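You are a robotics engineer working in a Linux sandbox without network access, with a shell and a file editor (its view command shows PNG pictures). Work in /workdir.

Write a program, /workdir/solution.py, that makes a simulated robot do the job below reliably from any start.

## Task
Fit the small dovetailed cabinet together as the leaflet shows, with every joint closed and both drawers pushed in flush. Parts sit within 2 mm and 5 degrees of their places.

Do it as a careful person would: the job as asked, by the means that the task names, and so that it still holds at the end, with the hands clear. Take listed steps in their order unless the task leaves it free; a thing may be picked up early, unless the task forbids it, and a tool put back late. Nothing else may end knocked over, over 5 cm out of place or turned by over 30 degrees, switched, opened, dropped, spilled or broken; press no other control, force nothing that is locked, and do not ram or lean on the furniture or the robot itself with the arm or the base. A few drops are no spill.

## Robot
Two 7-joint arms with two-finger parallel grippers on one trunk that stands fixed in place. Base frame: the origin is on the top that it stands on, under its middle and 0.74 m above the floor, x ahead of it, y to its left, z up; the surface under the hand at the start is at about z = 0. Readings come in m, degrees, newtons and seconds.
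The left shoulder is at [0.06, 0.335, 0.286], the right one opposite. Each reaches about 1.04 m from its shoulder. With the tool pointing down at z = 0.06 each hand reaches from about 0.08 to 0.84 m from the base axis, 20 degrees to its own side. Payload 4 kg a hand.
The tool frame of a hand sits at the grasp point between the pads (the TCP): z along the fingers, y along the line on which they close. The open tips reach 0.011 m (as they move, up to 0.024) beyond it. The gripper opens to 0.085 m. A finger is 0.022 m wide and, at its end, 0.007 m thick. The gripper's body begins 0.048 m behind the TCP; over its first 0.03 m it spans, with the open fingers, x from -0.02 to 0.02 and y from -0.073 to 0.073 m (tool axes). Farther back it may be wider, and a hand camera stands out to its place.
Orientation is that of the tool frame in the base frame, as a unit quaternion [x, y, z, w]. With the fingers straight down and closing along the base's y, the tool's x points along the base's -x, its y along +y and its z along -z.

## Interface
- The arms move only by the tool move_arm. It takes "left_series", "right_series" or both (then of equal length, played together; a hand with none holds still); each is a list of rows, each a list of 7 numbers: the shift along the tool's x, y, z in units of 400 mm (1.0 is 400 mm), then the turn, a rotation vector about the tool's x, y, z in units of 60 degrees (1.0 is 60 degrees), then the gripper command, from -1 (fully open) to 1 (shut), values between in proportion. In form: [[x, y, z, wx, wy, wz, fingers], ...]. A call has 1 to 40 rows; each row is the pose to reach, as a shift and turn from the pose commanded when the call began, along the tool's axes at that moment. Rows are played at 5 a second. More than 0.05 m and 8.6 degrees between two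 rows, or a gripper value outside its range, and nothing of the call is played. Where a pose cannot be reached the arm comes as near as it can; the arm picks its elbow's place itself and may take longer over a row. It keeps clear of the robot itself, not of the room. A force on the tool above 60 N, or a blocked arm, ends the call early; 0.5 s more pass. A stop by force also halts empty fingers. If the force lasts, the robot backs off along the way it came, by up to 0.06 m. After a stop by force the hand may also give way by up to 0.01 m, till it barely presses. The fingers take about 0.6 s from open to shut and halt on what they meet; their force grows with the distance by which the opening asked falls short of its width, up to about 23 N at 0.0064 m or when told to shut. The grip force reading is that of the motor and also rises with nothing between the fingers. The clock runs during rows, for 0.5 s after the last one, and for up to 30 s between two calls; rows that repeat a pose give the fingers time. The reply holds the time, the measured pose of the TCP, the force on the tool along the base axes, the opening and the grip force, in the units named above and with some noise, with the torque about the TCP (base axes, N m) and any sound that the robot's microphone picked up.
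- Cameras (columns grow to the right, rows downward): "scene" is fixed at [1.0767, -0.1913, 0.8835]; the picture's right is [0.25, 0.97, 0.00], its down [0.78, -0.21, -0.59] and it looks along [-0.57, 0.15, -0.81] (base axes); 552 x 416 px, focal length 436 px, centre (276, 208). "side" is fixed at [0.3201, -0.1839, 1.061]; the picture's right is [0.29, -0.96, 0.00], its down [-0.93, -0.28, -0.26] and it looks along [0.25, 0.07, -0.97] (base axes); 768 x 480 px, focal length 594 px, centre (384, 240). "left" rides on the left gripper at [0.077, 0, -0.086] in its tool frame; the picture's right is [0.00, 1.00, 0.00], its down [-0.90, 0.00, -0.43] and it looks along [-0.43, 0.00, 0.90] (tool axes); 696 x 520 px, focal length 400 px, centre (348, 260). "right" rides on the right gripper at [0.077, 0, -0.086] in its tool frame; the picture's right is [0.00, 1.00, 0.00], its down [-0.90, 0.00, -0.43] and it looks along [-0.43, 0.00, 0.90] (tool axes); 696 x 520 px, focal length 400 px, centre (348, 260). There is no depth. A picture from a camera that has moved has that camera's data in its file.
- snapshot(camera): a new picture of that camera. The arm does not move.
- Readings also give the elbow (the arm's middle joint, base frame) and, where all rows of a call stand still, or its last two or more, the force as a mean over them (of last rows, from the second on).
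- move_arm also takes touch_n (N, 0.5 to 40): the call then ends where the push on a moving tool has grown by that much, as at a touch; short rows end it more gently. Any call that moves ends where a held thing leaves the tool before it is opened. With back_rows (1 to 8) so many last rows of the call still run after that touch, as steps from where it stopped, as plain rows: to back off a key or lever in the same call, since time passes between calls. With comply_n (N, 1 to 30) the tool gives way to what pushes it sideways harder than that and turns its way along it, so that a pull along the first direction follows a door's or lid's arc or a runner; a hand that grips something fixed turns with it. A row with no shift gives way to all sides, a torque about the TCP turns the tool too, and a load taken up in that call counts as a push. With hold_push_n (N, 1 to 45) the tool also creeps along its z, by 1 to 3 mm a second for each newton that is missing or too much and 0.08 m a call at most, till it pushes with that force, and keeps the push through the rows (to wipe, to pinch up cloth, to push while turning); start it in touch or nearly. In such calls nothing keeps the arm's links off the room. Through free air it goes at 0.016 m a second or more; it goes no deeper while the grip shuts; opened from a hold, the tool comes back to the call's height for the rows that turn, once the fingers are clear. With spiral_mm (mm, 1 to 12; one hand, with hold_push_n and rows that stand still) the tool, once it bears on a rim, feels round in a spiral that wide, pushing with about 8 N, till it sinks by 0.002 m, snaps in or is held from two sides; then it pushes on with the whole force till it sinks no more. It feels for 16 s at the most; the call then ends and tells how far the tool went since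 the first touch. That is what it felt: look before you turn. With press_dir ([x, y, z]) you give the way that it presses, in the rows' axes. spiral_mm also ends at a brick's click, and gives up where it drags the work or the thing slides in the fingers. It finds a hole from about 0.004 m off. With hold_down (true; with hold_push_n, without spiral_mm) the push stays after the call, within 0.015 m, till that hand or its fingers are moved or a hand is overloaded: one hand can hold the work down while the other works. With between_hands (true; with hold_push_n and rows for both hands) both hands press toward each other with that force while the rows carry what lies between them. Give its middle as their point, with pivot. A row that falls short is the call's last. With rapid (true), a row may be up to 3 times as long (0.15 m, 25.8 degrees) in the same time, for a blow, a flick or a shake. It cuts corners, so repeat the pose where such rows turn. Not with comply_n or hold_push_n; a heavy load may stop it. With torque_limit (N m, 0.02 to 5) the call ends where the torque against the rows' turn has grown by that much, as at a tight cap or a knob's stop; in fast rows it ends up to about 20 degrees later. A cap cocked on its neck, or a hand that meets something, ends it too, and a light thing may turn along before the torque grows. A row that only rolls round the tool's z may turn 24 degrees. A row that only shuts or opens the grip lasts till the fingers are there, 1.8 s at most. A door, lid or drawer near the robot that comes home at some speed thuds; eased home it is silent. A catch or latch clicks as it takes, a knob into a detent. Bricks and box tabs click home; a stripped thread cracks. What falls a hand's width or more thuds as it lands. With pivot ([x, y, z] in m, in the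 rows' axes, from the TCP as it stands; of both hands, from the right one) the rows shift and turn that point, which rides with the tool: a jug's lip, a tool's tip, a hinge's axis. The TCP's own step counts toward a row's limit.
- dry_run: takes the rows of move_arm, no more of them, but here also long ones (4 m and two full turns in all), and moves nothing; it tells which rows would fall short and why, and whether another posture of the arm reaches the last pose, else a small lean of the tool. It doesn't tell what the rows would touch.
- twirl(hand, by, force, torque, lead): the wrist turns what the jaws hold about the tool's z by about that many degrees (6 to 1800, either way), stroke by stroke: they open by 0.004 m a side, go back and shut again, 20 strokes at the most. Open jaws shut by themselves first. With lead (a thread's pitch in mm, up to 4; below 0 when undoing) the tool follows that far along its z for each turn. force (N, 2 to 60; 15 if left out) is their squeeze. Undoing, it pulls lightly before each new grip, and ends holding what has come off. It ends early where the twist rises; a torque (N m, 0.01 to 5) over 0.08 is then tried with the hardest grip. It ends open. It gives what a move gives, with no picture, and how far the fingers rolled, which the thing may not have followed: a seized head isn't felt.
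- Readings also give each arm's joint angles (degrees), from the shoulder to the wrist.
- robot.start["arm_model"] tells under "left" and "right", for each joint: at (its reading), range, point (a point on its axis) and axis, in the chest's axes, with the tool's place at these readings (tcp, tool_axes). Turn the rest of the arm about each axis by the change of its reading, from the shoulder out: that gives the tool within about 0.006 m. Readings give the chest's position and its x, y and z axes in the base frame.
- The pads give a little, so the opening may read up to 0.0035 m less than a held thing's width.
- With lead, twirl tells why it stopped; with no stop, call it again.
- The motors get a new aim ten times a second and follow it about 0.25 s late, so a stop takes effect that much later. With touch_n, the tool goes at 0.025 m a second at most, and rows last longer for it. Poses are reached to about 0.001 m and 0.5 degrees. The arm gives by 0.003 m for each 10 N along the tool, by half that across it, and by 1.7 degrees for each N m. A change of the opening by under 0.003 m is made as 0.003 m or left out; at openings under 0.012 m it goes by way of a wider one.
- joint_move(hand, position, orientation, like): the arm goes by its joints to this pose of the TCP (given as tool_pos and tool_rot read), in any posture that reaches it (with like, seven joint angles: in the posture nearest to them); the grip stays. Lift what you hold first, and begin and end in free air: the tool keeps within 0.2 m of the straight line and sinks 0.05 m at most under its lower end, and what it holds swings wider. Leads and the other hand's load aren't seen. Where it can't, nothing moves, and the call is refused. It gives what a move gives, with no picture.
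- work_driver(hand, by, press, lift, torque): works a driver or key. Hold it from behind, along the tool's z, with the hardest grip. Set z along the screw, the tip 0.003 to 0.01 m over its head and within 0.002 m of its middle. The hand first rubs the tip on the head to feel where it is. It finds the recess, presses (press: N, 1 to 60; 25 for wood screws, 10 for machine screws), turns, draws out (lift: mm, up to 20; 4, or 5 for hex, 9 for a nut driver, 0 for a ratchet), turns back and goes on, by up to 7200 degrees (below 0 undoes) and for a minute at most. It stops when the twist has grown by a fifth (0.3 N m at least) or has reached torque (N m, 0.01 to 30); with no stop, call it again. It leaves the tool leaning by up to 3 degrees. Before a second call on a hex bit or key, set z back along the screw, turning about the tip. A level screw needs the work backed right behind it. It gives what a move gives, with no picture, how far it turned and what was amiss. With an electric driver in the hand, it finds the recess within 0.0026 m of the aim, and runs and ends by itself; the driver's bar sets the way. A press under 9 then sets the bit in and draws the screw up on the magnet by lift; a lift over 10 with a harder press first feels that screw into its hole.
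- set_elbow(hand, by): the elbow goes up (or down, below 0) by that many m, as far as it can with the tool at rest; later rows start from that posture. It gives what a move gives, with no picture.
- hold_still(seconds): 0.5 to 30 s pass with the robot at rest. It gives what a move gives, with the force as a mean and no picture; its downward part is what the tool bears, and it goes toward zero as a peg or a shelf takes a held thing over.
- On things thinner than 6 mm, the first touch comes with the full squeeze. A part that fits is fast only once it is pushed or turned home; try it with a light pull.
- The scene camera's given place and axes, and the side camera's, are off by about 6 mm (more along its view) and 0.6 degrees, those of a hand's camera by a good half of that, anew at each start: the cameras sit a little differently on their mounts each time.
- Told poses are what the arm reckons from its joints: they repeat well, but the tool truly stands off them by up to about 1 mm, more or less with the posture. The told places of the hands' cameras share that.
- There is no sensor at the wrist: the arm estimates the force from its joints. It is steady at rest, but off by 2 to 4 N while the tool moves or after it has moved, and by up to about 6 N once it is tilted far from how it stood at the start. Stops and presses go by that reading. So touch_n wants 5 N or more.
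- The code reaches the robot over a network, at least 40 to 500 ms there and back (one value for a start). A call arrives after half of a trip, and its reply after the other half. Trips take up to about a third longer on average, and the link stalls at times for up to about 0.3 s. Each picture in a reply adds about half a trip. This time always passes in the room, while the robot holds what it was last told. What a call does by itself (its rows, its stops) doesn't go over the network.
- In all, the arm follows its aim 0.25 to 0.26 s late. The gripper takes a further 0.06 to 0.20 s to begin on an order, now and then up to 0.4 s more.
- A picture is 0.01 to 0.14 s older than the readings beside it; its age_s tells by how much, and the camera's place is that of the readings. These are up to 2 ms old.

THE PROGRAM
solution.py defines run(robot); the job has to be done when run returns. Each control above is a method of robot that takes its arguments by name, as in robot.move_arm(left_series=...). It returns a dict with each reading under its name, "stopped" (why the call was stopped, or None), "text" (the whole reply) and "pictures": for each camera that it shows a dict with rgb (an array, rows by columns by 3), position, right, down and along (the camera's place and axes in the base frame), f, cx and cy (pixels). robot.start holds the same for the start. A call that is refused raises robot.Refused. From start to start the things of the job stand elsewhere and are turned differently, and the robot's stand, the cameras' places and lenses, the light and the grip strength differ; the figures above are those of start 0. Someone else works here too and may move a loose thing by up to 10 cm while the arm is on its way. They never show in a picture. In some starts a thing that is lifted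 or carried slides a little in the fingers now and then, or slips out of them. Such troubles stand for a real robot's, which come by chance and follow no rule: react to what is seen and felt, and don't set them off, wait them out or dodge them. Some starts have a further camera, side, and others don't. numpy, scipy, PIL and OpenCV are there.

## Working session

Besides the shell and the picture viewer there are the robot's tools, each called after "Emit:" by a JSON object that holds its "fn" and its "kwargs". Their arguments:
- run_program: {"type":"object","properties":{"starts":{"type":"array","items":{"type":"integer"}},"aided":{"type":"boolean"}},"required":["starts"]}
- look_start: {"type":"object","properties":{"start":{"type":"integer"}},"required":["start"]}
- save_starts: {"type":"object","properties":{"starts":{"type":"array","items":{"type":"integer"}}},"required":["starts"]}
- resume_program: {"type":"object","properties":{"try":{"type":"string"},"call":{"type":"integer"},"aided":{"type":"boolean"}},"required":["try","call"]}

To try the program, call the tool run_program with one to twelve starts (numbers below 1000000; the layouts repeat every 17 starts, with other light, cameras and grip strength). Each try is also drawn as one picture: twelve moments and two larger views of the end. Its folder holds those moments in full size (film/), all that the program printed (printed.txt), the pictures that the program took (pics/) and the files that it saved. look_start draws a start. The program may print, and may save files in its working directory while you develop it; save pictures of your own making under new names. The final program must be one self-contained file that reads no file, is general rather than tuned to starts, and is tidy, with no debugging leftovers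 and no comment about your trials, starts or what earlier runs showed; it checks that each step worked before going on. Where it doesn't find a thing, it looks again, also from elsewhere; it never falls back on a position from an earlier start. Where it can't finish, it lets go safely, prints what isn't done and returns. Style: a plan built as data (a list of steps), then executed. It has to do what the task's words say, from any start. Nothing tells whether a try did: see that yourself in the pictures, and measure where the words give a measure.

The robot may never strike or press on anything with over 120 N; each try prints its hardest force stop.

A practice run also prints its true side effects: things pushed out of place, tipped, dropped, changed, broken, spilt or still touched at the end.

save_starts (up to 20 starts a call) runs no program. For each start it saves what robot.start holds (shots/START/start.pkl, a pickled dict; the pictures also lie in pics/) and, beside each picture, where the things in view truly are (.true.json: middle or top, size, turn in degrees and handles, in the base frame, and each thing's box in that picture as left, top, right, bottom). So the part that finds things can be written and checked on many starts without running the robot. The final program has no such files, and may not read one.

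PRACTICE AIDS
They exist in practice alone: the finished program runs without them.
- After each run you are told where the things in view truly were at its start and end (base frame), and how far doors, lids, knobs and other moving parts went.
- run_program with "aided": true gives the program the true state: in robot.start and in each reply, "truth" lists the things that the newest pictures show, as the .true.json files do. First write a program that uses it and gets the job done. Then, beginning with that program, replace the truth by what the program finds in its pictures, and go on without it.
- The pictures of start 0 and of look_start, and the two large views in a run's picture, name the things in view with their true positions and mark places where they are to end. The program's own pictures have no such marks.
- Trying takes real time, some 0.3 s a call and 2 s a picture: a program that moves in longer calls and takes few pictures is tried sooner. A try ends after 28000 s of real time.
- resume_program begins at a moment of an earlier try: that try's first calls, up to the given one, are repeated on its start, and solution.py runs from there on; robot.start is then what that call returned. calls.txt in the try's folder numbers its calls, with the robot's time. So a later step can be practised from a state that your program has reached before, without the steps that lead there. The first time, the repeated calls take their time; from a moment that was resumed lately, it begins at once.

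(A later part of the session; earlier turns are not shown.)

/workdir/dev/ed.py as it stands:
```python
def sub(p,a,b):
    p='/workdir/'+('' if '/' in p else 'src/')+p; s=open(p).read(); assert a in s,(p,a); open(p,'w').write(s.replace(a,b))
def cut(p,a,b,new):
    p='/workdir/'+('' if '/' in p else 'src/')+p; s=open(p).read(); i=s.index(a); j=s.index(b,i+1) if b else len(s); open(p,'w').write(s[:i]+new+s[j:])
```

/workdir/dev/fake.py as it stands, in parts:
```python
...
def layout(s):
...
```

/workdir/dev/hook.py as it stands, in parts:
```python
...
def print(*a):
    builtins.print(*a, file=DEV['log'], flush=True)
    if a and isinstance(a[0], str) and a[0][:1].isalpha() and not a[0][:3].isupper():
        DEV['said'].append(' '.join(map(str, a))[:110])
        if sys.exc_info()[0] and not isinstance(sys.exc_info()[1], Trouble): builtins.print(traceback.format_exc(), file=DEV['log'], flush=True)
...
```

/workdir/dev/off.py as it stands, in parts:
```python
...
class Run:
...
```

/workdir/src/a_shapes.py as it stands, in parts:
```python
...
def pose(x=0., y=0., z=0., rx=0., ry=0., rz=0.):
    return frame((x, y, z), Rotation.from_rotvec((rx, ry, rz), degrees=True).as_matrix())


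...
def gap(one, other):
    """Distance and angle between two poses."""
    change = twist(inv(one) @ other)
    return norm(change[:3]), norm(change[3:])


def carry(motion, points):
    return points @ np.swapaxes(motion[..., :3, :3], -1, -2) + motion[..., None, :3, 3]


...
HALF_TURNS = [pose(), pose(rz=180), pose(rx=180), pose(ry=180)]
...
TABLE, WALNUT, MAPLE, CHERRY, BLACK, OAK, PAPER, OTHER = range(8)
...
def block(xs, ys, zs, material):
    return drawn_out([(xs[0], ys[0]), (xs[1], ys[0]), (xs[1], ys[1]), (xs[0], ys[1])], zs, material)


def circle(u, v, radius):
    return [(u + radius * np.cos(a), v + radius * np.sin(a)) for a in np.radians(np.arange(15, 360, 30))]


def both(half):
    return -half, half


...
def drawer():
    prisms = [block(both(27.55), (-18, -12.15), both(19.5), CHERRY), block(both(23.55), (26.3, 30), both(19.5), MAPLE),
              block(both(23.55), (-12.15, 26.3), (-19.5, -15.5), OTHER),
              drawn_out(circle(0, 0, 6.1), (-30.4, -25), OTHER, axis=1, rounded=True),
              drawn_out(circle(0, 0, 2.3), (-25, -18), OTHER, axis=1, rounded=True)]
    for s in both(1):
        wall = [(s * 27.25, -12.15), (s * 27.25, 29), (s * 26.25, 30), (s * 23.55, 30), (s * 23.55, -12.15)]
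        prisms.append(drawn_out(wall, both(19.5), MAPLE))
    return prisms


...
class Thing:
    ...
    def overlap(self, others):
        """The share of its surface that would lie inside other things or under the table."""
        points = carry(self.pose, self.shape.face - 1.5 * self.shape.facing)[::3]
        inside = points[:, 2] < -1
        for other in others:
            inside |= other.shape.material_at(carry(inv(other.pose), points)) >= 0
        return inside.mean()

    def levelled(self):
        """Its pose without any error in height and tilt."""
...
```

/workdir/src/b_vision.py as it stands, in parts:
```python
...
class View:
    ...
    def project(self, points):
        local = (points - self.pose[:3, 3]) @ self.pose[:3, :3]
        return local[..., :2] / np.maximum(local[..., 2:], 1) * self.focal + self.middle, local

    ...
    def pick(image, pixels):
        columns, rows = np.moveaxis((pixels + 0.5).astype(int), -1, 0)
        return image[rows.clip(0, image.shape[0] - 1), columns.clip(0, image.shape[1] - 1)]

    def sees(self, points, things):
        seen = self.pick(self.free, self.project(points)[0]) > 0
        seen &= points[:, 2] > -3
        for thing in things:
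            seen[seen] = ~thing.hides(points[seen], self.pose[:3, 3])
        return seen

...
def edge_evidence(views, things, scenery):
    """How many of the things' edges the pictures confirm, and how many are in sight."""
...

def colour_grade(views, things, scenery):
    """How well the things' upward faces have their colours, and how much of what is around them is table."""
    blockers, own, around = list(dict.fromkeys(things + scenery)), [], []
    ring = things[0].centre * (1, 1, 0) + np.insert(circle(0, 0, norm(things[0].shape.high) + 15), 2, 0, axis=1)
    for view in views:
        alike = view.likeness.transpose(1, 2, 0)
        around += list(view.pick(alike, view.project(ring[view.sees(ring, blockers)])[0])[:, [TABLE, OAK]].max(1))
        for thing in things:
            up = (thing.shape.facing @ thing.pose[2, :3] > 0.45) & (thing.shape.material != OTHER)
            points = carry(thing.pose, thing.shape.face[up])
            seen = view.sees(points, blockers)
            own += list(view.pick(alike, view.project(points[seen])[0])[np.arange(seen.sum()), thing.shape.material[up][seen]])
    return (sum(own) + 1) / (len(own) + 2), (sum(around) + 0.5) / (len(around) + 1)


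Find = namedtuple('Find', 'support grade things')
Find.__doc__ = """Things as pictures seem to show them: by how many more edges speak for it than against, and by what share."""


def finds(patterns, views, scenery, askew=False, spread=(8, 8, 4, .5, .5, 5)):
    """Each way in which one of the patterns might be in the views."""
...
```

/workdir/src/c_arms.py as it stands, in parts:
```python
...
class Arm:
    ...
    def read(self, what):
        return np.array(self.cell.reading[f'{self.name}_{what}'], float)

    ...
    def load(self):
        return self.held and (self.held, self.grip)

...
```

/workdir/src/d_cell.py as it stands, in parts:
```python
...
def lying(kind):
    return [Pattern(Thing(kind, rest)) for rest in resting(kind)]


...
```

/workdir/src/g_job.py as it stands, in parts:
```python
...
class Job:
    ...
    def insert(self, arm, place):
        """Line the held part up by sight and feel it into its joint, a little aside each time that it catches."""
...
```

```bash
cd /workdir; cat src/g_job.py; cat dev/hook.py
```

```text
# -------------------------------------------------------------------------------- the job

class Job:
    """The actions that the plan is made of."""

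    def __init__(self, robot):
        self.cell, self.trouble = Cell(robot), None

    def find_jig(self):
        self.cell.find_jig()

    def find_leaflet(self):
        self.cell.find_leaflet()

    def find_parts(self):
        self.cell.find_parts()

    def fit(self, kind, home):
        place = Place(self.cell, kind, home)
        if not place.part:
            arm = self.fetch(place)
            self.insert(arm, place)
            self.release(arm, place)

    def fetch(self, place):
        """Get a part for this place into a hand, held so that it can go in; returns that arm."""
        for _ in range(5):
            self.cell.take_stock(place.kind)
            ready = [part for part in place.spares if part.oriented]
            if transfers := [transfer for part in ready if (transfer := place.transfer(part, place.holds(part)))]:
                pickup, twin = min(transfers, key=lambda transfer: transfer[0].cost)
                self.pick(pickup, twin)
                return pickup.arm
            if detour := first(map(place.detour, place.spares)):
                self.pick(detour[0])
                self.put_down(detour[0].arm, detour[1])
            elif pickup := first(map(place.relay, ready)):
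                return self.hand_over(pickup, place)
            elif stroke := first(rake(self.cell, part) for part in place.spares):
                self.draw(stroke)
            else:
                break
        raise Trouble(f'no hand can take the {place.kind} to its place')

    def pick(self, pickup, twin=np.eye(4)):
        """Take a part from where it lies and lift it."""
        arm, part = pickup.arm, pickup.part
        self.cell.engage(arm)
        self.seize(pickup, twin)
        arm.trail = [pose(z=HOVER) @ arm.aim]
        arm.back_out()

    def hand_over(self, pickup, place):
        """Take a part with one hand and pass it to the other, held so that it can go in; returns that other arm."""
        giver, part = pickup.arm, pickup.part
        self.cell.engage(first(arm for arm in self.cell.arms if arm is not giver))
        self.pick(pickup)
        giver.follow(giver.look())
        if not (takeover := first(place.takeovers(part, [(giver, pickup.grasp._replace(grip=giver.grip))]))):
            raise Trouble(f'the {part.kind} is not held so that it can be passed on')
        *_, at, onward, twin = takeover
        giver.go(ends_of_reach(at @ inv(giver.grip))[1::-1])
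        giver.follow(giver.look())
        self.seize(onward, twin)
        giver.let_go()
        giver.park()
        onward.arm.trail.clear()
        return onward.arm

    def seize(self, pickup, twin):
        """Line the open hand up with a part by sight, and close on it."""
        cell, arm, part, grasp = self.cell, pickup.arm, pickup.part, pickup.grasp

        def sighted():
            if not cell.measure([arm.look()], part):
                raise Trouble(f'the {part.kind} is not where it was seen')
            if not opening_for(cell, part, grasp):
                raise Trouble(f'the fingers have no room at the {part.kind}')
            return part.pose @ inv(grasp.grip)

        arm.fingers(pickup.opening)
        arm.go(ends_of_reach(part.pose @ inv(grasp.grip)))
        tool = sighted()
        arm.advance(tool @ pose(z=-35), 10)
        arm.advance(tool, 4)
        tool = sighted()
        if gap(arm.pose, tool)[0] > 1.5:
            arm.advance(tool, 4)
        arm.fingers(0)
        if not grasp.width - 4 < arm.width < grasp.width + 2:
            arm.fingers(pickup.opening)
            raise Trouble(f'the fingers did not close on the {part.kind}')
        offset = twist(inv(arm.pose) @ part.pose @ inv(grasp.grip))
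        part.origin = part.pose, part.rest, part.fixture
        arm.take(part, pose(*offset * (1, 0, 1, 0, 1, 0)) @ grasp.grip @ twin)

    def put_down(self, arm, spot):
        self.cell.engage(arm)
        arm.go(ends_of_reach(spot @ inv(arm.grip))[::-1])
        with contextlib.suppress(Trouble):
            arm.follow(arm.look())
        self.lower(arm, spot)

    @staticmethod
    def lower(arm, spot):
        """Lower the held part toward a pose on the table till it touches, and let go."""
        part = arm.held
        for height, step in ((12, 8), (-4, 1.5)):
            if arm.line(pose(z=height) @ spot @ inv(arm.grip), step, touch_n=6):
                break
        arm.line(frame(arm.pose[:3, 3], arm.aim[:3, :3]))
        part.pose, part.rest, part.doubtful = spot, spot, True
        arm.let_go()

    def draw(self, stroke):
        """Draw a part over the table with the fingertips."""
        arm, part = stroke.arm, stroke.part
        self.cell.engage(arm)
        arm.fingers(RAKE_OPENING)
        arm.go(stroke.way)
        if not self.cell.measure([arm.look()], part):
            raise Trouble(f'the {part.kind} is not where it was seen')
        arm.advance(stroke.way[1], 4)
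        arm.line(stroke.way[-1], 5, touch_n=12)
        part.pose = frame((arm.aim - stroke.way[1])[:3, 3]) @ part.pose
        part.doubtful = True
        arm.trail = [pose(z=HOVER) @ arm.aim]
        arm.back_out()

    def observe(self, arm):
        """Measure the held part and the cabinet in one picture."""
        view, groups = arm.look(), self.cell.groups(self.cell.jig, play=0.2)
        arm.follow(view)
        fit([view], groups[:1], self.cell.things, (8, 5, 3))
        fit([view], groups, self.cell.things, (3, 2, 2))

    def insert(self, arm, place):
        """Line the held part up by sight and feel it into its joint, a little aside each time that it catches."""
        part, joint = arm.held, place.joint

        def tool(offset):
            return place.seat(offset) @ inv(arm.grip)

        def way():
            if not (poses := place.passage(part, arm.grip, arm.width, margin=-0.5)):
                raise Trouble(f'the {part.kind} is not held so that it can go in')
            return poses

        def goes_in(nudge):
            for offset in joint.entry:
                arm.trail.append(arm.aim)
                arm.line(tool(nudge @ offset), 1.2, touch_n=9)
                self.observe(arm)
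                if place.lag(part, offset) > 1.8:
                    return False
            return True

        arm.go(way())
        self.observe(arm)
        for gate in joint.gates:
            way()
            arm.advance(tool(gate), 4)
        for nudge in NUDGES:
            self.observe(arm)
            way()
            arm.line(tool(nudge @ joint.gates[-1]), 4)
            if goes_in(nudge):
                break
            arm.back_out(len(joint.gates))
        else:
            part.oriented = part.kind not in MOUTHS
            raise Trouble(f'the {part.kind} does not go in')
        if joint.way[2]:
            arm.line(tool(nudge @ pose(z=-3)), 1)
            arm.line(tool(nudge), 2)

    def release(self, arm, place):
        part = arm.held
        arm.let_go()
        part.fixture, part.home, part.origin = self.cell.jig, place.home, None
        if not place.holds_part([arm.look()]):
            part.lose()
            raise Trouble(f'the {part.kind} does not sit right')

    def push(self, home):
        """Push a drawer flush with the shut fingertips on its knob, and check by sight."""
        cell, place = self.cell, Place(self.cell, 'drawer', home)
        drawer, choices = place.part, []

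        def proud():
            return -(inv(place.seat()) @ drawer.pose)[1, 3]

        def tool(finger, short):
            return place.seat(pose(y=-short)) @ finger

        for arm, lean, turn in itertools.product(cell.arms, (10, 25, 40), (0, 180)):
            finger = pose(*KNOB, rx=lean) @ pose(rx=180) @ pose(rz=90 + turn)
            finger = finger @ pose(x=-11 * np.sign(finger[1, 0]), z=-fingertip(0))
            way = [tool(finger, proud() + 6) @ pose(z=-HOVER), tool(finger, proud() + 6), tool(finger, 0)]
            if (clearance(placed(np.array(way), hand_spheres(0)), cell.obstacles(drawer), cell.stand).min() > 3
                    and clearance(placed(way[0], hand_spheres(FULL_OPENING)), cell.obstacles(), cell.stand) > 3):
                choices.append((arm.stance(way)[1] + 60 * arm.parked + 0.5 * lean + 60 * (finger[1, 0] > 0), arm, way, finger))
        cost, arm, way, finger = min(choices, key=lambda choice: choice[0], default=(np.inf, None, None, None))
        if cost == np.inf:
            raise Trouble('no hand can get at the knob')
        cell.engage(arm)
        arm.go(way)
        slack = 0
        for _ in range(5):
            arm.fingers(0)
            arm.advance(tool(finger, proud() + 6), 5)
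            arm.trail.append(arm.aim)
            arm.line(tool(finger, (2.5 if proud() > 6 else 0.1) - slack), 1.5, touch_n=9)
            reached = -(inv(place.seat()) @ arm.pose @ inv(finger))[1, 3]
            drawer.pose = drawer.pose @ pose(y=max(0, proud() - reached - slack))
            arm.trail = [tool(finger, reached + 6) @ pose(z=-HOVER), tool(finger, reached + 6)]
            arm.back_out()
            arm.fingers(FULL_OPENING)
            place.holds_part([arm.look()])
            print('PUSHED', reached, proud())
            if proud() < 0.7:
                return
            slack = np.clip(proud() - reached, -2, 2)
        raise Trouble('the drawer does not go flush')

    def inspect(self):
        """Look at the finished cabinet from the front, and see that every part still sits in its place."""
        cell, target = self.cell, (self.cell.jig.pose @ pose(0, -20, 45))[:3, 3]
        choices = target, CLOSE, (40, 50, 60), heading_of(cell.jig.pose[:3, 1]) + np.array([0, 20, -20, 40, -40])
        if arm := cell.observer(*choices):
            view = arm.look_at(*choices)
            cell.measure([view], cell.jig)
            cell.check_neighbours([view])
            print('INSPECT', [(t.kind, np.round(edge_evidence([view], [t], cell.things), 1)) for t in cell.cluster(cell.jig)])

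    def recover(self):
        """Get the hands out of tight places and empty, and doubt where the loose parts are."""
        cell = self.cell
        for part in cell.of_kind(*RESTS):
            part.doubtful |= not part.fixture
        for arm in cell.arms:
            with contextlib.suppress(Trouble):
                arm.back_out()
        for arm in cell.arms:
            if part := arm.held:
                if landing := first(landings(cell, arm, part, Grasp(0, arm.grip, arm.width), arm.posture, resting(part.kind))):
                    self.put_down(arm, landing[1])
                else:
                    self.set_down(arm)

    def set_down(self, arm):
        """Put the held part straight down, whichever way up it is."""
        part = arm.held
        self.lower(arm, pose(z=-carry(part.pose, part.shape.corners)[:, 2].min()) @ part.pose)
        part.lose()

    def withdraw(self):
        for arm in self.cell.arms:
            if arm.held:
                self.set_down(arm)
            arm.park()

    def attempt(self, action, *arguments):
        """Do an action, after setting things right if the last one went wrong; returns whether it worked."""
        try:
            if self.trouble:
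                self.recover()
            self.trouble = None
            action(self, *arguments)
        except (Trouble, ValueError, LookupError) as trouble:
            self.trouble = trouble
            print(f'Trouble: {trouble}.')
            return False
        for arm in self.cell.arms:
            arm.dead_ends.clear()
        return True

    def is_undone(self, step):
        return step.action is Job.fit and not Place(self.cell, *step.arguments).part


Step = namedtuple('Step', 'name action arguments', defaults=[()])

ATTEMPTS = 8
RIGHT_DRAWER, LEFT_DRAWER = pose(32, -12, 24.5), pose(-32, -12, 24.5)
PLAN = [
    Step('find the jig', Job.find_jig),
    Step('find the leaflet', Job.find_leaflet),
    Step('find the parts', Job.find_parts),
    Step('fit the right side', Job.fit, ('side', pose(65.2, 0, 24.9))),
    Step('fit the left side', Job.fit, ('side', pose(-65.2, 0, 24.9, ry=180))),
    Step('fit the back panel', Job.fit, ('back panel', pose(0, 21.8, 24.85))),
    Step('fit the divider', Job.fit, ('divider', pose(0, -5.7, 24.45))),
    Step('fit the top', Job.fit, ('top', pose(0, 0, 49.8))),
    Step('fit the handle', Job.fit, ('handle', pose(0, 0, 62.3))),
    Step('set the right drawer in', Job.fit, ('drawer', RIGHT_DRAWER)),
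    Step('push the right drawer flush', Job.push, (RIGHT_DRAWER,)),
    Step('set the left drawer in', Job.fit, ('drawer', LEFT_DRAWER)),
    Step('push the left drawer flush', Job.push, (LEFT_DRAWER,)),
    Step('look the cabinet over', Job.inspect),
    Step('take the hands away', Job.withdraw),
]


def run(robot):
    job, setbacks, index = Job(robot), Counter(), 0
    while index < len(PLAN) and setbacks[index] < ATTEMPTS:
        if job.attempt(PLAN[index].action, *PLAN[index].arguments):
            index += 1
        else:
            setbacks[index] += 1
            index = next((earlier for earlier in range(index) if job.is_undone(PLAN[earlier])), index)
    if index < len(PLAN):
        if not job.attempt(Job.withdraw):
            job.trouble = None
            job.attempt(Job.withdraw)
        print(f'Not done: {"; ".join(step.name for step in PLAN[index:])}.')
    else:
        print('The cabinet is together.')


# ======================= development hooks (not part of the final program)
import os, time, pickle, sys, traceback, builtins
np.set_printoptions(suppress=True, precision=2, linewidth=250)
DEV = dict(n=0, cell=None, views=[], log=open('log.txt', 'w'), said=[], truth=None, cpu=time.process_time())
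def print(*a):
    builtins.print(*a, file=DEV['log'], flush=True)
    if a and isinstance(a[0], str) and a[0][:1].isalpha() and not a[0][:3].isupper():
        DEV['said'].append(' '.join(map(str, a))[:110])
        if sys.exc_info()[0] and not isinstance(sys.exc_info()[1], Trouble): builtins.print(traceback.format_exc(), file=DEV['log'], flush=True)
def _wrap(owner, name, after=None, before=None):
    f = getattr(owner, name)
    def g(*a, **k):
        if before: before(*a, **k)
        r = f(*a, **k)
        if after: after(r, *a, **k)
        return r
    g.__name__ = name
    setattr(owner, name, g)
    for i, step in enumerate(PLAN):
        if step.action is f: PLAN[i] = step._replace(action=g)
def _cpu():
    d = time.process_time() - DEV['cpu']; DEV['cpu'] += d
    return 'CPU %.0f' % d if d > 4 else ''
_armcall = Arm.call
def _call(s, control, **a):
    _flush(s.cell); cpu = _cpu(); rd0 = s.cell.reading
    try: return _armcall(s, control, **a)
    finally:
        rd = s.cell.reading; r = rd['stopped'] if rd is not rd0 else 'REFUSED'; DEV['n'] += rd is not rd0
        opts = {k: v for k, v in a.items() if k not in ('left_series', 'right_series', 'hand', 'position', 'orientation', 'like')}
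        extra = [l for l in rd['text'].split('\n') if not l.startswith(('left', 'right', 'chest', 'clock', 'stopped', 'truth'))]
        print('  #%d' % DEV['n'], s.name[0], control[:5], opts or '', s.pose[:3, 3].round(1), ('q %s dq %.0f' % (s.posture.round(), abs(s.posture - a['like']).max())) if 'like' in a else 'F %s' % s.read('force'), 'w %.1f' % s.width, 't %.0f' % rd['clock'], ('STOP ' + r[:110]) if r else '', ('EXTRA ' + str(extra)[:200]) if extra and rd is not rd0 else '', cpu)
Arm.call = _call
def _look(v, s):
    DEV['n'] += 1; DEV['cell'] = s.cell; v.n = DEV['n']; DEV['last'] = v; v.arm = s.name
    v.before = [(t.kind, t.pose.copy(), t is s.held) for t in s.cell.things]
    print('  #%d' % DEV['n'], s.name[0], 'look', len(DEV['views']), _cpu())
def _flush(cell):
    if (v := DEV.get('last')) is not None:
        DEV['last'] = None
        DEV['views'].append(dict(n=v.n, arm=v.arm, told=v.told, focal=v.focal, middle=v.middle, free=np.packbits(v.free), mount=v.lens.mount, bleed=v.lens.bleed, table=v.lens.table_colour, before=v.before, after=[(t.kind, t.pose.copy(), t.home) for t in cell.things], truth=DEV['truth']))
        if len(DEV['views']) % 10 == 0: pickle.dump(DEV['views'], open('views.pkl', 'wb'))
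_wrap(Arm, 'look', _look, lambda s: _flush(s.cell))
_wrap(Cell, 'calibrate', lambda r, c, arm: print('LENS', arm.name, twist(arm.lens.mount), round(arm.lens.bleed, 2), 'jig', twist(c.jig.pose), 'bottom', twist(inv(c.jig.pose) @ c.cluster(c.jig)[1].pose)))
_wrap(Cell, 'find_parts', lambda r, c: print('FOUND', [(t.kind, t.centre.round().tolist(), round(twist(t.pose)[5])) for t in c.things if not t.fixture]))
def _pk(j, p, *a):
    T = p.part.pose @ inv(p.grasp.grip)
    print('PICK', p.part.kind, p.arm.name, 'cost %.0f w %.0f open %.0f lean %.0f' % (p.cost, p.grasp.width, p.opening, np.degrees(np.arccos(min(1, -T[2, 2])))), 'grip', p.grasp.grip[:3, 3].round(), 'at', p.part.centre.round(), '' if a else 'DETOUR')
_wrap(Job, 'pick', None, _pk)
_wrap(Job, 'hand_over', None, lambda *a: print('HANDOVER'))
_wrap(Job, 'draw', None, lambda j, s: print('RAKE', s.arm.name, s.way[1][:3, 3], s.way[-1][:3, 3]))
_wrap(Job, 'put_down', None, lambda j, a, s: print('PUTDOWN', a.name, twist(s)))
_wrap(Job, 'attempt', None, lambda j, a, *g: print('=====', a.__name__, g[:1] if g and isinstance(g[0], str) else ''))
_wrap(Place, 'lag', lambda r, *a: print('     lag %.1f' % r))
_hunt = hunt
def hunt(views, thing, *a, **k):
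    was = thing.pose; g = _hunt(views, thing, *a, **k); h = views[0].hand
    if k.get('count') != 2: print('     hunt %.2f' % g, twist(inv(h) @ thing.pose @ inv(was) @ h)[[0, 2, 4]])
    return g
def _obs(v, j, arm):
    b = j.cell.of_kind('bottom')[0].pose; p = arm.held; v = DEV['last']
    rel = inv(b) @ p.pose
    if rel[2, 2] < 0: rel = rel @ pose(ry=180)
    print('     observe rel', twist(rel), 'grip', twist(arm.grip)[:3], 'jig', twist(j.cell.jig.pose), 'grade %.2f %.2f' % (edge_grade([v], [p], j.cell.things), edge_grade([v], j.cell.cluster(j.cell.jig), j.cell.things)))
_wrap(Job, 'observe', _obs)
_run = run
def run(robot):
    t0 = time.time(); snap = robot.snapshot; print('CWD', os.getcwd())
    def snapshot(**k):
        r = snap(**k); DEV['truth'] = r.get('truth')
        return r
    try: robot.snapshot = snapshot
    except Exception: pass
    try: _run(robot)
    except Exception: print(traceback.format_exc()); DEV['said'][-1] = 'CRASH ' + traceback.format_exc()[-200:]
    _flush(DEV['cell'])
    pickle.dump(DEV['views'], open('views.pkl', 'wb'))
    builtins.print('real %.0f cpu %.0f' % (time.time() - t0, time.process_time()), DEV['said'][-6:])
```

```bash
cd /workdir; ls dev runs | head -120; cat dev/off.py dev/ed.py dev/r4.py dev/v4.py; cat dev/f1.py
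```

```text
dev:
base.py
c1.py
c2.py
d1.py
dims.py
e1.py
e_job_old.txt
ed.py
f1.py
f2.py
f3.py
fake.py
geo0.py
h1.py
h2.py
h3.py
hook.py
kin0.py
off.py
r1.py
r2.py
r3.py
r4.py
t1.py
v1.py
v2.py
v3.py
v4.py
x1.py
x2.py

runs:
002_start3
003_start3
004_start0
006_start16
007_start16
008_start1
008_start8
009_start17
009_start19
009_start20
009_start21
009_start23
009_start24
009_start27
009_start29
009_start31
009_start32
009_start33
009_start8
010_start2
011_start2
012_start1
012_start2
012_start4
012_start6
013_start35
013_start36
013_start37
013_start38
013_start39
013_start40
013_start41
013_start42
014_start41
015_start41
016_start43
016_start44
016_start45
016_start46
016_start47
016_start48
016_start49
016_start51
016_start59
016_start67
017_start47
018_start47
019_start47
import sys,glob,pickle,time,os
for f in sorted(glob.glob('/workdir/src/[a-z]_*.py')): exec(compile(open(f).read(),f,'exec'))
np.set_printoptions(suppress=True,precision=2,linewidth=220)
def mkview(d,rgb,lens):
    T=d['told']; v=View(dict(right=T[:3,0],down=T[:3,1],along=T[:3,2],position=T[:3,3]/1000,f=d['focal'],cx=d['middle'][0]+.5,cy=d['middle'][1]+.5,rgb=rgb),lens); v.free=d['free'].copy(); return v
def survey(path):
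    out,th=pickle.load(open(path,'rb')); L={'left':Lens(),'right':Lens()}
    return [mkview(d,rgb,L[n]) for n,d,rgb in out],[Thing(k,p) for k,p in th],L
def draw(v,things,scale=1,allthings=None):
    im=cv2.resize((v.rgb[:,:,::-1]*255*np.where(v.free,1,.6)[...,None]).astype(np.uint8),None,fx=scale,fy=scale,interpolation=cv2.INTER_CUBIC)
    for t in things:
        if t.pose is None: continue
        i=v.edges_in_sight(t,allthings or [x for x in things if x.pose is not None])
        for u in v.outline(t,i)[1][::(2 if scale<2 else 1)]: cv2.circle(im,tuple(np.round(((u+.5)*scale-.5)*16).astype(int).tolist()),8,(0,255,0),-1,cv2.LINE_8,4)
    return im
def grid(ims,cols):
    h=max(i.shape[0] for i in ims); w=max(i.shape[1] for i in ims); ims=[cv2.copyMakeBorder(i,0,h-i.shape[0],0,w-i.shape[1],0) for i in ims]
    ims+=[ims[0]*0]*(-len(ims)%cols); return np.vstack([np.hstack(ims[i:i+cols]) for i in range(0,len(ims),cols)])
class Run:
        s.path=path if path.startswith('/') else glob.glob('/workdir/runs/'+path)[0]; s.d=pickle.load(open(s.path+'/views.pkl','rb'))
        s.files=[f for f in sorted(glob.glob(s.path+'/pics/*.png')) if not os.path.basename(f).startswith('000_')]
        import json
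        s.pos=[1000*np.array(json.load(open(f[:-3]+'json'))['position']) for f in s.files]
    def file(s,i):
        d=s.d[i]; c=[k for k,f in enumerate(s.files) if f.endswith(d['arm']+'.png')]
        own=[k for k in range(len(s.d)) if s.d[k]['arm']==d['arm']]
        if len(c)==len(own): return s.files[c[own.index(i)]]
        return s.files[min(c,key=lambda k:norm(s.pos[k]-d['told'][:3,3]))]
    def view(s,i,when='after'):
        d=dict(s.d[i]); rgb=cv2.imread(s.file(i))[:,:,::-1]; L=Lens(); L.mount,L.bleed,L.table_colour=d['mount'],d['bleed'],d['table']
        d['free']=np.unpackbits(d['free'])[:rgb.shape[0]*rgb.shape[1]].reshape(rgb.shape[:2])
        return mkview(d,rgb,L),[Thing(t[0],t[1].copy()) for t in d[when]]
def crop(v,im,point,size,scale):
    u=(v.project(np.array([point],float))[0][0]*scale).astype(int); w,h=size
    x=int(np.clip(u[0]-w//2,0,im.shape[1]-w)); y=int(np.clip(u[1]-h//2,0,im.shape[0]-h)); return im[y:y+h,x:x+w]
def sub(p,a,b):
    p='/workdir/'+('' if '/' in p else 'src/')+p; s=open(p).read(); assert a in s,(p,a); open(p,'w').write(s.replace(a,b))
def cut(p,a,b,new):
    p='/workdir/'+('' if '/' in p else 'src/')+p; s=open(p).read(); i=s.index(a); j=s.index(b,i+1) if b else len(s); open(p,'w').write(s[:i]+new+s[j:])
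exec(open('/workdir/dev/off.py').read())
R=Run(sys.argv[1]); v,th=R.view(int(sys.argv[2])); v.lens.mount=np.eye(4); v.lens.table_colour=None
for f in finds([FIXTURES[sys.argv[3]]],[v],[]):
    print('%.2f %.2f'%(f.support,f.grade),twist(f.things[0].pose),np.round(edge_evidence([v],f.things,[]),1),np.round(colour_grade([v],f.things,[]),2))
# raw + overlay crops: RUN idx,idx scale box
exec(open('/workdir/dev/off.py').read())
R=Run(sys.argv[1]); idx=[int(a) for a in sys.argv[2].split(',')]; sc=float(sys.argv[3])
box=[int(a) for a in sys.argv[4].split(',')] if len(sys.argv)>4 else (0,0,696,520)
ims=[]
for i in idx:
    v,th=R.view(i)
    for t in ([],th):
        im=draw(v,t,sc); im=im[int(box[1]*sc):int(box[3]*sc),int(box[0]*sc):int(box[2]*sc)].copy(); cv2.putText(im,str(i),(5,20),0,.7,(0,255,255),2); ims.append(im)
cv2.imwrite('/workdir/pics/v.png',grid(ims,int(sys.argv[5]) if len(sys.argv)>5 else 2))
exec(open('/workdir/dev/fake.py').read())
G=globals(); P=print
def sim(n,groups=None,verbose=False):
    robot=stub(n,groups); t0=time.time(); out=[]
    def measure(c,v,t,least=0): t.doubtful=False; return True
    Cell.measure=measure; Cell.calibrate=lambda c,arm:setattr(arm.lens,'calibrated',True); Arm.follow=lambda a,v:None
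    def mc(view,at,mouth,scenery):
        if unit(view.pose[:3,3]-at[:3,3])@at[:3,2]<.45: return None
        for t in scenery:
            for m in MOUTHS.get(t.kind,()):
                if max(gap(t.pose@m.frame,at))<1: return .4
        return 0.
    G['mouth_contrast']=mc
    def seize(j,p,twin):
        out.append('%s:%s%d'%(p.part.kind[:4],p.arm.name[0],p.cost)); f=p.arm.fingers
        p.arm.fingers=lambda o:(robot.width.__setitem__(p.arm.name,p.grasp.width*(o==0)),f(o))
        try: _seize(j,p,twin)
        finally: del p.arm.fingers
    Job.seize=seize
    Job.put_down=lambda j,a,s:(out.append('PUT'),_put(j,a,s))
    Job.hand_over=lambda j,*a:(out.append('HAND'),_hand(j,*a))[1]
    Job.draw=lambda j,s:(out.append('RAKE:%s%d %s'%(s.arm.name[0],s.cost,s.way[-1][:3,3].round())),_draw(j,s))
    def pr(*a):
        if a[0][:3] in ('Tro','Not'): out.append(a[0])
        if sys.exc_info()[0] and not isinstance(sys.exc_info()[1],Trouble): out.append(traceback.format_exc()[-500:])
    G['print']=pr
    try: run(robot)
    except Exception: out.append(traceback.format_exc()[-600:])
    del G['print']; print(n,' '.join(out),robot.calls,'%.0fs'%(time.time()-t0),robot.notes,flush=True)
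_seize,_draw,_put,_hand=Job.seize,Job.draw,Job.put_down,Job.hand_over
if __name__=='__main__':
    for n in map(int,sys.argv[1:]): sim(n)
```

```bash
cd /workdir; cat dev/fake.py; ls runs/016_start44 | head; ls runs/016_start44/pics | head -5; cp -r src /workdir/dev/src_016
```

```text
"""Offline stand-in for the robot: kinematics only, perception stubbed."""
exec(open('/workdir/dev/off.py').read())
import json, traceback
def layout(s):
    seen = {}
    for k in [x for x in map(int, os.listdir('/workdir/shots')) if x % 17 == s % 17]:
        for f in glob.glob(f'/workdir/shots/{k}/pics/*.true.json'):
            for t in json.load(open(f))['things']: seen[(t['name'], tuple(np.round(t['centre'], 2)))] = t
    by = {}
    for (n, _), t in seen.items():
        if all(norm(np.array(t['centre']) - o['centre']) > .01 for o in by.get(n, [])): by.setdefault(n, []).append(t)
    P = lambda t: pose(*1000 * np.array(t['centre']), rz=t['yaw'])
    b = P(by['cabinet bottom'][0]); J = b @ pose(z=-b[2, 3]); groups = []
    def fixture(name, at): return [Thing(k, at @ o, o) for k, o in FIXTURES[name].things] if 0 else None
    groups.append([Thing('jig', J), Thing('bottom', J @ pose(z=14))])
    W, L = J @ pose(-230, -80), J @ pose(-230, 72)
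    groups.append([Thing('wide rack', W), Thing('side', W @ pose(55, 0, 35.8)), Thing('side', W @ pose(-55, 0, 35.8, ry=180)), Thing('divider', W @ pose(z=28.7))])
    groups.append([Thing('long rack', L), Thing('back panel', L @ pose(z=27.7))])
    l = P(by['leaflet'][0]); groups.append([Thing('leaflet', l @ pose(z=-l[2, 3]))])
    for name, kind, z in (('cabinet top', 'top', 5), ('small drawer', 'drawer', 19.5), ('cabinet handle', 'handle', 14.5)):
        for t in by.get(name, []):
            p = P(t); rest = pose(z=z)
            if t['tilt'] > 45: rest = pose(z=8.6) @ pose(rx=103)
            p[2, 3] = 0; groups.append([Thing(kind, p @ rest, rest)])
    return groups
class Refused(Exception): pass
class Fake:
    Refused = Refused
    def __init__(s, n):
        s.start = pickle.load(open(f'/workdir/shots/{n}/start.pkl', 'rb')); s.r = dict(s.start); s.r['stopped'] = None
        s.L = {h: Linkage(s.start['arm_model'][h], s.start['chest position']) for h in ('left', 'right')}
        s.calls = 0; s.width = {}; s.notes = []; s.clock = 0
    def set(s, h, q, T):
        s.r = dict(s.r); s.r[h + '_joint angles'] = q; s.r[h + '_tool_pos'] = T[:3, 3] / 1000; s.r[h + '_tool_rot'] = Rotation.from_matrix(T[:3, :3]).as_quat(); s.calls += 1
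    def T(s, h): return frame(1000 * np.array(s.r[h + '_tool_pos']), Rotation.from_quat(s.r[h + '_tool_rot']).as_matrix())
    def joint_move(s, hand, position, like, orientation):
        q0, q1 = np.array(s.r[hand + '_joint angles']), np.array(like); p = s.L[hand].forward(np.linspace(q0, q1, 30))[1][:, :3, 3]
        d = unit(p[-1] - p[0]); off = norm(p - p[0] - np.outer(((p - p[0]) @ d).clip(0, norm(p[-1] - p[0])), d), axis=1).max(); sink = min(p[0, 2], p[-1, 2]) - p[:, 2].min()
        if off > 190 or sink > 45: s.notes.append('joint_move off %.0f sink %.0f' % (off, sink))
        s.set(hand, q1, frame(1000 * np.array(position), Rotation.from_quat(orientation).as_matrix())); return s.r
    def move_arm(s, **a):
        for h in ('left', 'right'):
            if h + '_series' not in a: continue
            T0, q = s.T(h), np.array(s.r[h + '_joint angles']); rows = np.array(a[h + '_series'])
            for row in rows[[len(rows) // 2, -1]]:
                T = T0 @ pose(*row[:6] * np.repeat((400, 60), 3)); P, room = s.L[h].inverse(T); k = (abs(P - q).max(1) + 1000 * (room < 1)).argmin()
                if room[k] < 1 or abs(P[k] - q).max() > 60: s.notes.append('line jump %.0f room %.0f at %s' % (abs(P[k] - q).max(), room[k], T[:3, 3].round()))
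                q = P[k]
            s.set(h, q, T); w = (1 - row[6]) / 2 * 85
            s.r[h + '_width'] = max(w, s.width.get(h, 0)) / 1000
            if w > 0: s.width[h] = 0
        return s.r
class Dummy:
    def __init__(s, arm): s.hand = arm.pose; s.pose = arm.pose @ CAMERA
def stub(n, groups=None):
    robot = Fake(n); groups = groups or layout(n); G = globals()
    def survey(c):
        c.walls = [Thing('wall', groups[0][0].pose @ pose(y=420))]
        for g in groups: c.add(g)
        c.jig = groups[0][0]; c.floor = 35.; groups[0][1].home = pose()
        c.engage(c.arms[0])
    Cell.find_jig = survey; Cell.find_leaflet = Cell.find_parts = lambda c: None
    Arm.look = lambda a: Dummy(a); G['fit'] = lambda *a, **k: None; G['edge_grade'] = lambda *a, **k: 0.9
    G['edge_evidence'] = lambda *a, **k: (9, 10); G['colour_grade'] = lambda *a, **k: (0.9, 0.9)
    return robot
calls.txt
film
film.png
log.txt
pics
printed.txt
solution.py
views.pkl
000_left.json
000_left.png
000_right.json
000_right.png
000_scene.json
```

```bash
cd /workdir; grep -v '^  #.* \(move_\|joint\)' runs/016_start48/log.txt | head -40; echo; grep -v '^  #.* \(move_\|joint\)' runs/016_start43/log.txt | head -40; python3 - <<'E'
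exec(open('/workdir/dev/off.py').read())
for r in sorted(glob.glob('runs/01[36]_*')):
    d=pickle.load(open(r+'/views.pkl','rb'))
    print(r,len(d),[ (i,x['arm'][0],int(x['told'][2,3])) for i,x in enumerate(d[:14]) if x['told'][2,3]>390])
E
```

```text
CWD /workdir/runs/016_start48
===== find_jig 
  #5 r look 0 
  #8 r look 1 
  #12 r look 2 
  #15 r look 3 
  #18 r look 4 
  #21 r look 5 
  #25 r look 6 
===== find_leaflet 
  #28 r look 7 
===== find_parts 
  #32 r look 8 
     hunt 0.67 [-2.57  1.1   0.04]
  #35 r look 9 
     hunt 0.57 [ 0.93 -0.04 -0.26]
  #39 r look 10 
     hunt 0.61 [-0.76  0.14  0.21]
LENS right [ 1.26  0.9  -3.91  0.17 -0.41  0.6 ] 0.11 jig [244.8  -31.85  -0.    -0.     0.    89.18] bottom [ 0.01 -0.13 14.    0.    0.    0.03]
FOUND [('jig', [245.0, -32.0, -0.0], 89), ('leaflet', [546.0, -77.0, 2.0], -98), ('wide rack', [165.0, 200.0, -0.0], -91), ('long rack', [316.0, 197.0, -0.0], -92), ('top', [114.0, -128.0, 7.0], -120), ('drawer', [333.0, -223.0, 20.0], 98), ('drawer', [179.0, -268.0, 20.0], -97), ('handle', [84.0, -95.0, 15.0], 66)]
===== fit ('side',)
PICK side right cost 48 w 60 open 80 lean 0 grip [-0.  0. 26.] at [165. 145.  35.] 
  #43 r look 11 
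     measure side [165.89 143.42  35.83   0.01  -0.06 -90.81] grade 0.87
  #46 r look 12 
     measure side [165.9  143.49  36.18   0.04  -0.17 -90.75] grade 0.84
  #51 r look 13 
     observe rel [64.98 -0.06 52.53  0.22  0.34 -0.24] grip [ 0.17  0.01 25.87] jig [244.6  -31.91   0.41   0.07   0.16  89.45] grade 0.81 0.62
  #54 r look 14 
     observe rel [64.75  0.4  37.77  0.27  0.47 -0.16] grip [ 0.17  0.02 25.82] jig [244.48 -31.96   0.51   0.1    0.09  89.32] grade 0.84 0.57
  #57 r look 15 
     observe rel [65.46  0.17 31.05 -0.13 -0.05  0.03] grip [ 0.21  0.01 25.78] jig [244.53 -32.05   0.34   0.1    0.07  89.23] grade 0.85 0.54
     lag 0.2
  #59 r look 16 
     observe rel [65.3  -0.07 25.05 -0.07 -0.14  0.12] grip [ 0.21  0.   25.77] jig [244.46 -31.9    0.41   0.07   0.04  89.16] grade 0.86 0.49
     lag 0.2
  #64 r look 17 
SEATED side [-0.05  0.12  0.02  0.21  0.25 -0.11] 0.83
===== fit ('side',)
PICK side right cost 58 w 60 open 80 lean 0 grip [ 0.  0. 26.] at [167. 254.  36.] 

CWD /workdir/runs/016_start43
===== find_jig 
  #4 r look 0 
===== find_leaflet 
  #7 r look 1 
  #10 r look 2 
  #13 r look 3 
  #16 r look 4 
  #19 r look 5 
  #22 r look 6 
  #25 r look 7 
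  #29 r look 8 
  #32 r look 9 
  #36 r look 10 
Trouble: the leaflet is not to be seen.
===== find_leaflet 
  #40 r look 11 
===== find_parts 
  #44 r look 12 
     hunt 0.66 [ 3.15 -0.28 -0.34]
  #47 r look 13 
     hunt 0.71 [-3.12  0.73 -0.37]
  #51 r look 14 
     hunt 0.68 [-0.45  0.11  0.15]
LENS right [-0.83  0.04 -1.7   0.54  0.02 -0.37] -0.13 jig [345.78  69.83   0.     0.    -0.   -89.94] bottom [ 0.02 -0.02 14.    0.   -0.    0.  ]
FOUND [('jig', [346.0, 70.0, 0.0], -90), ('leaflet', [668.0, 41.0, -1.0], -93), ('wide rack', [265.0, 300.0, 0.0], -90), ('long rack', [418.0, 301.0, -1.0], -90), ('top', [237.0, -146.0, 5.0], 18), ('drawer', [461.0, 19.0, 19.0], 80), ('drawer', [198.0, -11.0, 19.0], -26), ('handle', [471.0, 166.0, 15.0], 7)]
===== fit ('side',)
PICK side right cost 37 w 60 open 80 lean 0 grip [ 0.  0. 26.] at [265. 245.  36.] 
  #55 r look 15 
     measure side [266.11 245.25  36.27   0.13  -0.02 -89.9 ] grade 0.82
  #58 r look 16 
     measure side [265.77 245.12  36.23   0.14  -0.11 -89.98] grade 0.71
  #63 r look 17 
     hunt 0.78 [-0.1   0.09  0.09]
     observe rel [65.38  0.08 52.62  0.25  0.35  0.06] grip [-0.38 -0.03 25.79] jig [345.28  70.09   0.45  -0.    -0.   -89.93] grade 0.78 0.79
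  #66 r look 18 
     hunt 0.79 [-0.19  0.18  0.13]
     observe rel [64.42 -0.43 38.07 -0.14 -0.03  0.02] grip [-0.37 -0.04 25.77] jig [345.49  70.28   0.54  -0.04  -0.05 -89.94] grade 0.79 0.74
  #69 r look 19 
     hunt 0.80 [-0.1   0.1   0.07]
runs/013_start35 99 [(0, 'r', 547), (1, 'r', 528), (2, 'r', 494), (3, 'r', 547), (4, 'r', 494)]
runs/013_start36 90 [(0, 'r', 547), (1, 'r', 529), (8, 'l', 494), (9, 'l', 547)]
runs/013_start37 84 [(0, 'r', 547), (1, 'r', 526)]
runs/013_start38 83 [(0, 'r', 547), (1, 'r', 528)]
runs/013_start39 23 [(0, 'r', 547), (1, 'r', 536)]
runs/013_start40 96 [(0, 'r', 548), (1, 'r', 527), (2, 'r', 494), (3, 'r', 403), (4, 'r', 494), (5, 'r', 547)]
runs/013_start41 78 [(0, 'r', 547), (1, 'r', 579), (5, 'r', 547), (6, 'r', 547), (7, 'r', 494), (8, 'r', 494)]
runs/013_start42 94 [(0, 'r', 547), (1, 'r', 523)]
runs/016_start43 88 [(0, 'r', 547), (1, 'r', 531), (2, 'r', 494), (3, 'r', 403), (4, 'r', 547), (5, 'r', 547), (6, 'r', 494), (7, 'r', 547), (8, 'r', 494), (9, 'r', 494), (10, 'r', 494), (11, 'r', 531)]
runs/016_start44 262 [(0, 'r', 547), (1, 'r', 536)]
runs/016_start45 75 [(0, 'r', 547), (1, 'r', 534)]
runs/016_start46 91 [(0, 'r', 547), (1, 'r', 530)]
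runs/016_start47 170 [(0, 'r', 547), (1, 'r', 547), (2, 'r', 494), (3, 'r', 494), (4, 'r', 494), (5, 'r', 402), (6, 'r', 528)]
runs/016_start48 259 [(0, 'r', 547), (1, 'r', 547), (2, 'r', 494), (3, 'r', 494), (4, 'r', 493), (5, 'r', 403), (6, 'r', 494), (7, 'r', 533)]
runs/016_start49 71 [(0, 'r', 548), (1, 'r', 530)]
runs/016_start51 99 [(0, 'r', 547), (1, 'r', 535), (5, 'r', 547), (6, 'r', 548), (7, 'r', 495), (8, 'r', 494)]
runs/016_start59 79 [(0, 'r', 547), (1, 'r', 531), (5, 'r', 548), (6, 'r', 547)]
runs/016_start67 138 [(0, 'r', 548), (1, 'r', 531), (2, 'r', 494), (3, 'r', 403), (4, 'r', 547), (5, 'r', 547)]
```

```bash
cd /workdir; python3 - <<'E'
exec(open('dev/ed.py').read())
sub('a_shapes.py',"""              block(both(23.55), (-12.15, 26.3), (-19.5, -15.5), OTHER),
""","""              block(both(23.55), (-12.15, 26.3), (-19.5, -18), MAPLE), block(both(23.55), (-12.15, 26.3), (-18, -15.5), OTHER),
""")
sub('a_shapes.py',"points = carry(self.pose, self.shape.face - 1.5 * self.shape.facing)[::3]","points = carry(self.levelled(), self.shape.face - 1.5 * self.shape.facing)[::3]")
cut('b_vision.py','def colour_grade','Find = namedtuple','''def colour_grade(views, things, scenery):
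    """How well the things' upward faces have their colours, material by material, and how much around them is table."""
    blockers, own, around = list(dict.fromkeys(things + scenery)), [], []
    ring = things[0].centre * (1, 1, 0) + np.insert(circle(0, 0, norm(things[0].shape.high) + 15), 2, 0, axis=1)
    for view in views:
        alike = view.likeness.transpose(1, 2, 0)
        around += list(view.pick(alike, view.project(ring[view.sees(ring, blockers)])[0])[:, [TABLE, OAK]].max(1))
        for thing in things:
            up = (thing.shape.facing @ thing.pose[2, :3] > 0.45) & (thing.shape.material != OTHER)
            up[up] = view.sees(carry(thing.pose, thing.shape.face[up]), blockers)
            pixels, materials = view.project(carry(thing.pose, thing.shape.face[up]))[0], thing.shape.material[up]
            own += zip(materials, view.pick(alike, pixels)[np.arange(len(pixels)), materials])
    materials, likeness = np.reshape(own, (-1, 2)).T
    counts, sums = (np.bincount(materials.astype(int), weights, OTHER) for weights in (None, likeness))
    return (np.exp(np.average(np.log((sums + 1) / (counts + 2)), weights=counts.clip(1e-6, 40))),
            (sum(around) + 0.5) / (len(around) + 1))


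''')
E
cat > dev/r5.py <<'E'
# detection regression on recorded overview pictures
exec(open('/workdir/dev/fake.py').read())
import re
def truth(run):
    n=int(re.search(r'start(\d+)',run).group(1)); return layout(n)
def right(t,groups):
    best=None
    for g in groups:
        if g[0].kind==t.kind:
            d,a=gap(g[0].pose,t.pose); d=norm((g[0].centre-t.centre)[:2])
            if t.kind in('wide rack','handle','top'): a=min(gap(g[0].pose@h,t.pose)[1] for h in (HALF_TURNS if t.kind=='top' else HALF_TURNS[:2]))
            if d<22: return 'ok' if a<12 else 'turned'
    return 'wrong'
out=[]
for run in sys.argv[2:]:
    R=Run(run); G=truth(R.path)
    for i,d in enumerate(R.d[:14]):
        if d['told'][2,3]<390: continue
        v,th=R.view(i); cal=abs(v.lens.mount-np.eye(4)).max()>0
        for kind in ('jig','leaflet','wide rack','long rack','top','drawer','handle'):
            if kind in('jig','leaflet'):
                v.lens.mount=np.eye(4); sc=[] 
            else:
                arm=d['arm']; last=[x for x in R.d if x['arm']==arm][-1]; v.lens.mount,v.lens.bleed=last['mount'],last['bleed']
                sc=[t for g in G if g[0].kind in ('jig','leaflet') or (kind not in FIXTURES and g[0].kind in FIXTURES) for t in g]
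            pats=[FIXTURES[kind]] if kind in FIXTURES else [LEAFLET] if kind=='leaflet' else lying(kind)
            for pi,p in enumerate(pats):
              for f in finds([p],[v],sc,**(dict(spread=(20,20,4,.5,.5,8)) if kind=='leaflet' else {})):
                c,s=edge_evidence([v],f.things,sc); own,around=colour_grade([v],f.things,sc)
                if c/s>.45: out.append((os.path.basename(R.path),i,kind,pi,right(f.things[0],G),c,s,own,around,f.things[0].overlap(sc),f.things[0].pose))
pickle.dump(out,open(sys.argv[1],'wb'))
E
export OMP_NUM_THREADS=1; time (python3 dev/r5.py /tmp/ra.pkl 013_start35 013_start36 013_start37 013_start38 013_start39 013_start40 013_start41 013_start42 016_start44 016_start45 016_start46 016_start49 & python3 dev/r5.py /tmp/rb.pkl 016_start43 016_start47 016_start48 016_start51 016_start59 016_start67; wait)
```

```text
real	8m12.855s
user	14m2.559s
sys	1m19.335s
```

```bash
cd /workdir; cat > dev/r6.py <<'E'
import pickle,numpy as np,collections,sys
out=pickle.load(open('/tmp/ra.pkl','rb'))+pickle.load(open('/tmp/rb.pkl','rb'))
for kind in ('jig','leaflet','wide rack','long rack','top','drawer','handle'):
    print('==',kind)
    for lab in ('ok','turned','wrong'):
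        rows=[o for o in out if o[2]==kind and o[4]==lab]
        best={}
        for o in rows:
            g=o[5]/o[6]*min(1,o[7]/.75)*min(1,o[8]/.4)*(o[9]<.35)
            k=(o[0],o[1]); 
            if k not in best or g>best[k][0]: best[k]=(g,o)
        b=sorted(best.values(),key=lambda e:-e[0])
        if not b: continue
        if lab=='ok': print(lab,len(b),'own',np.round(np.percentile([e[1][7] for e in b if e[1][5]/e[1][6]>.6],[0,10,25,50,90]),2),'grade',np.round(np.percentile([e[0] for e in b],[0,10,25,50,90]),2))
        else: print(lab,len(b),[ '%s/%d p%d g%.2f e%.2f(%.0f) own%.2f'%(o[0][-2:],o[1],o[3],g,o[5]/o[6],o[6],o[7]) for g,o in b[:6]])
E
python3 dev/r6.py
```

```text
== jig
ok 71 own [0.46 0.71 0.74 0.79 0.84] grade [0.5  0.75 0.78 0.83 0.88]
turned 70 ['36/1 p0 g0.81 e0.81(19) own0.80', '44/1 p0 g0.80 e0.81(42) own0.73', '35/4 p0 g0.79 e0.79(37) own0.76', '40/1 p0 g0.79 e0.79(19) own0.82', '51/0 p0 g0.79 e0.79(36) own0.74', '35/1 p0 g0.78 e0.80(41) own0.74']
wrong 21 ['35/3 p0 g0.36 e0.52(38) own0.52', '41/1 p0 g0.34 e0.52(39) own0.48', '41/6 p0 g0.33 e0.51(35) own0.49', '46/1 p0 g0.33 e0.54(38) own0.45', '47/0 p0 g0.32 e0.51(37) own0.47', '40/2 p0 g0.31 e0.53(40) own0.43']
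== leaflet
ok 51 own [0.87 0.93 0.94 0.96 0.98] grade [0.5  0.59 0.68 0.77 0.85]
wrong 13 ['48/2 p0 g0.72 e0.72(4) own0.89', '67/0 p0 g0.67 e0.67(5) own0.93', '36/0 p0 g0.58 e0.58(3) own0.91', '38/0 p0 g0.58 e0.58(2) own0.96', '35/2 p0 g0.56 e0.56(5) own0.80', '41/5 p0 g0.51 e0.54(4) own0.71']
== wide rack
ok 43 own [0.58 0.73 0.75 0.79 0.85] grade [0.69 0.81 0.83 0.85 0.9 ]
== long rack
ok 56 own [0.5  0.64 0.73 0.78 0.82] grade [0.34 0.49 0.75 0.79 0.86]
turned 1 ['44/0 p0 g0.31 e0.45(11) own0.52']
wrong 11 ['40/2 p0 g0.54 e0.54(12) own0.76', '59/5 p0 g0.42 e0.47(10) own0.68', '35/3 p0 g0.41 e0.49(13) own0.63', '48/2 p0 g0.39 e0.46(11) own0.63', '35/1 p0 g0.38 e0.53(13) own0.53', '36/0 p0 g0.37 e0.45(12) own0.62']
== top
ok 51 own [0.47 0.66 0.73 0.83 0.92] grade [0.52 0.72 0.77 0.86 0.91]
turned 2 ['36/0 p2 g0.41 e0.50(15) own0.61', '35/0 p5 g0.41 e0.50(9) own0.61']
wrong 30 ['48/1 p1 g0.56 e0.58(11) own0.73', '40/1 p0 g0.51 e0.51(13) own0.84', '44/1 p1 g0.49 e0.50(16) own0.73', '59/0 p2 g0.48 e0.50(17) own0.72', '35/1 p1 g0.48 e0.51(16) own0.71', '48/6 p2 g0.47 e0.48(16) own0.74']
== drawer
ok 63 own [0.41 0.73 0.79 0.83 0.89] grade [0.34 0.76 0.79 0.82 0.88]
turned 63 ['47/4 p4 g0.58 e0.64(3) own0.67', '43/5 p4 g0.52 e0.81(13) own0.48', '45/0 p4 g0.48 e0.78(13) own0.46', '37/0 p4 g0.45 e0.87(12) own0.39', '43/0 p4 g0.45 e0.78(12) own0.43', '43/8 p4 g0.42 e0.79(12) own0.40']
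wrong 48 ['40/5 p0 g0.47 e0.47(9) own0.77', '40/4 p1 g0.46 e0.46(14) own0.79', '59/5 p0 g0.39 e0.46(14) own0.64', '42/0 p0 g0.34 e0.51(17) own0.50', '59/0 p0 g0.32 e0.51(17) own0.48', '59/1 p0 g0.32 e0.47(17) own0.51']
== handle
ok 40 own [0.53 0.58 0.61 0.67 0.73] grade [0.48 0.62 0.66 0.72 0.81]
turned 16 ['67/5 p1 g0.54 e0.81(8) own0.50', '67/3 p1 g0.52 e0.66(10) own0.59', '67/0 p1 g0.51 e0.72(8) own0.54', '67/4 p1 g0.43 e0.62(8) own0.52', '43/0 p1 g0.41 e0.53(3) own0.58', '67/1 p1 g0.40 e0.60(8) own0.50']
wrong 29 ['47/1 p1 g0.67 e0.67(2) own0.83', '44/1 p1 g0.52 e0.62(5) own0.63', '67/1 p0 g0.48 e0.48(6) own0.83', '51/0 p0 g0.48 e0.48(6) own0.84', '51/5 p1 g0.46 e0.46(3) own0.91', '43/9 p0 g0.41 e0.51(3) own0.78']
```

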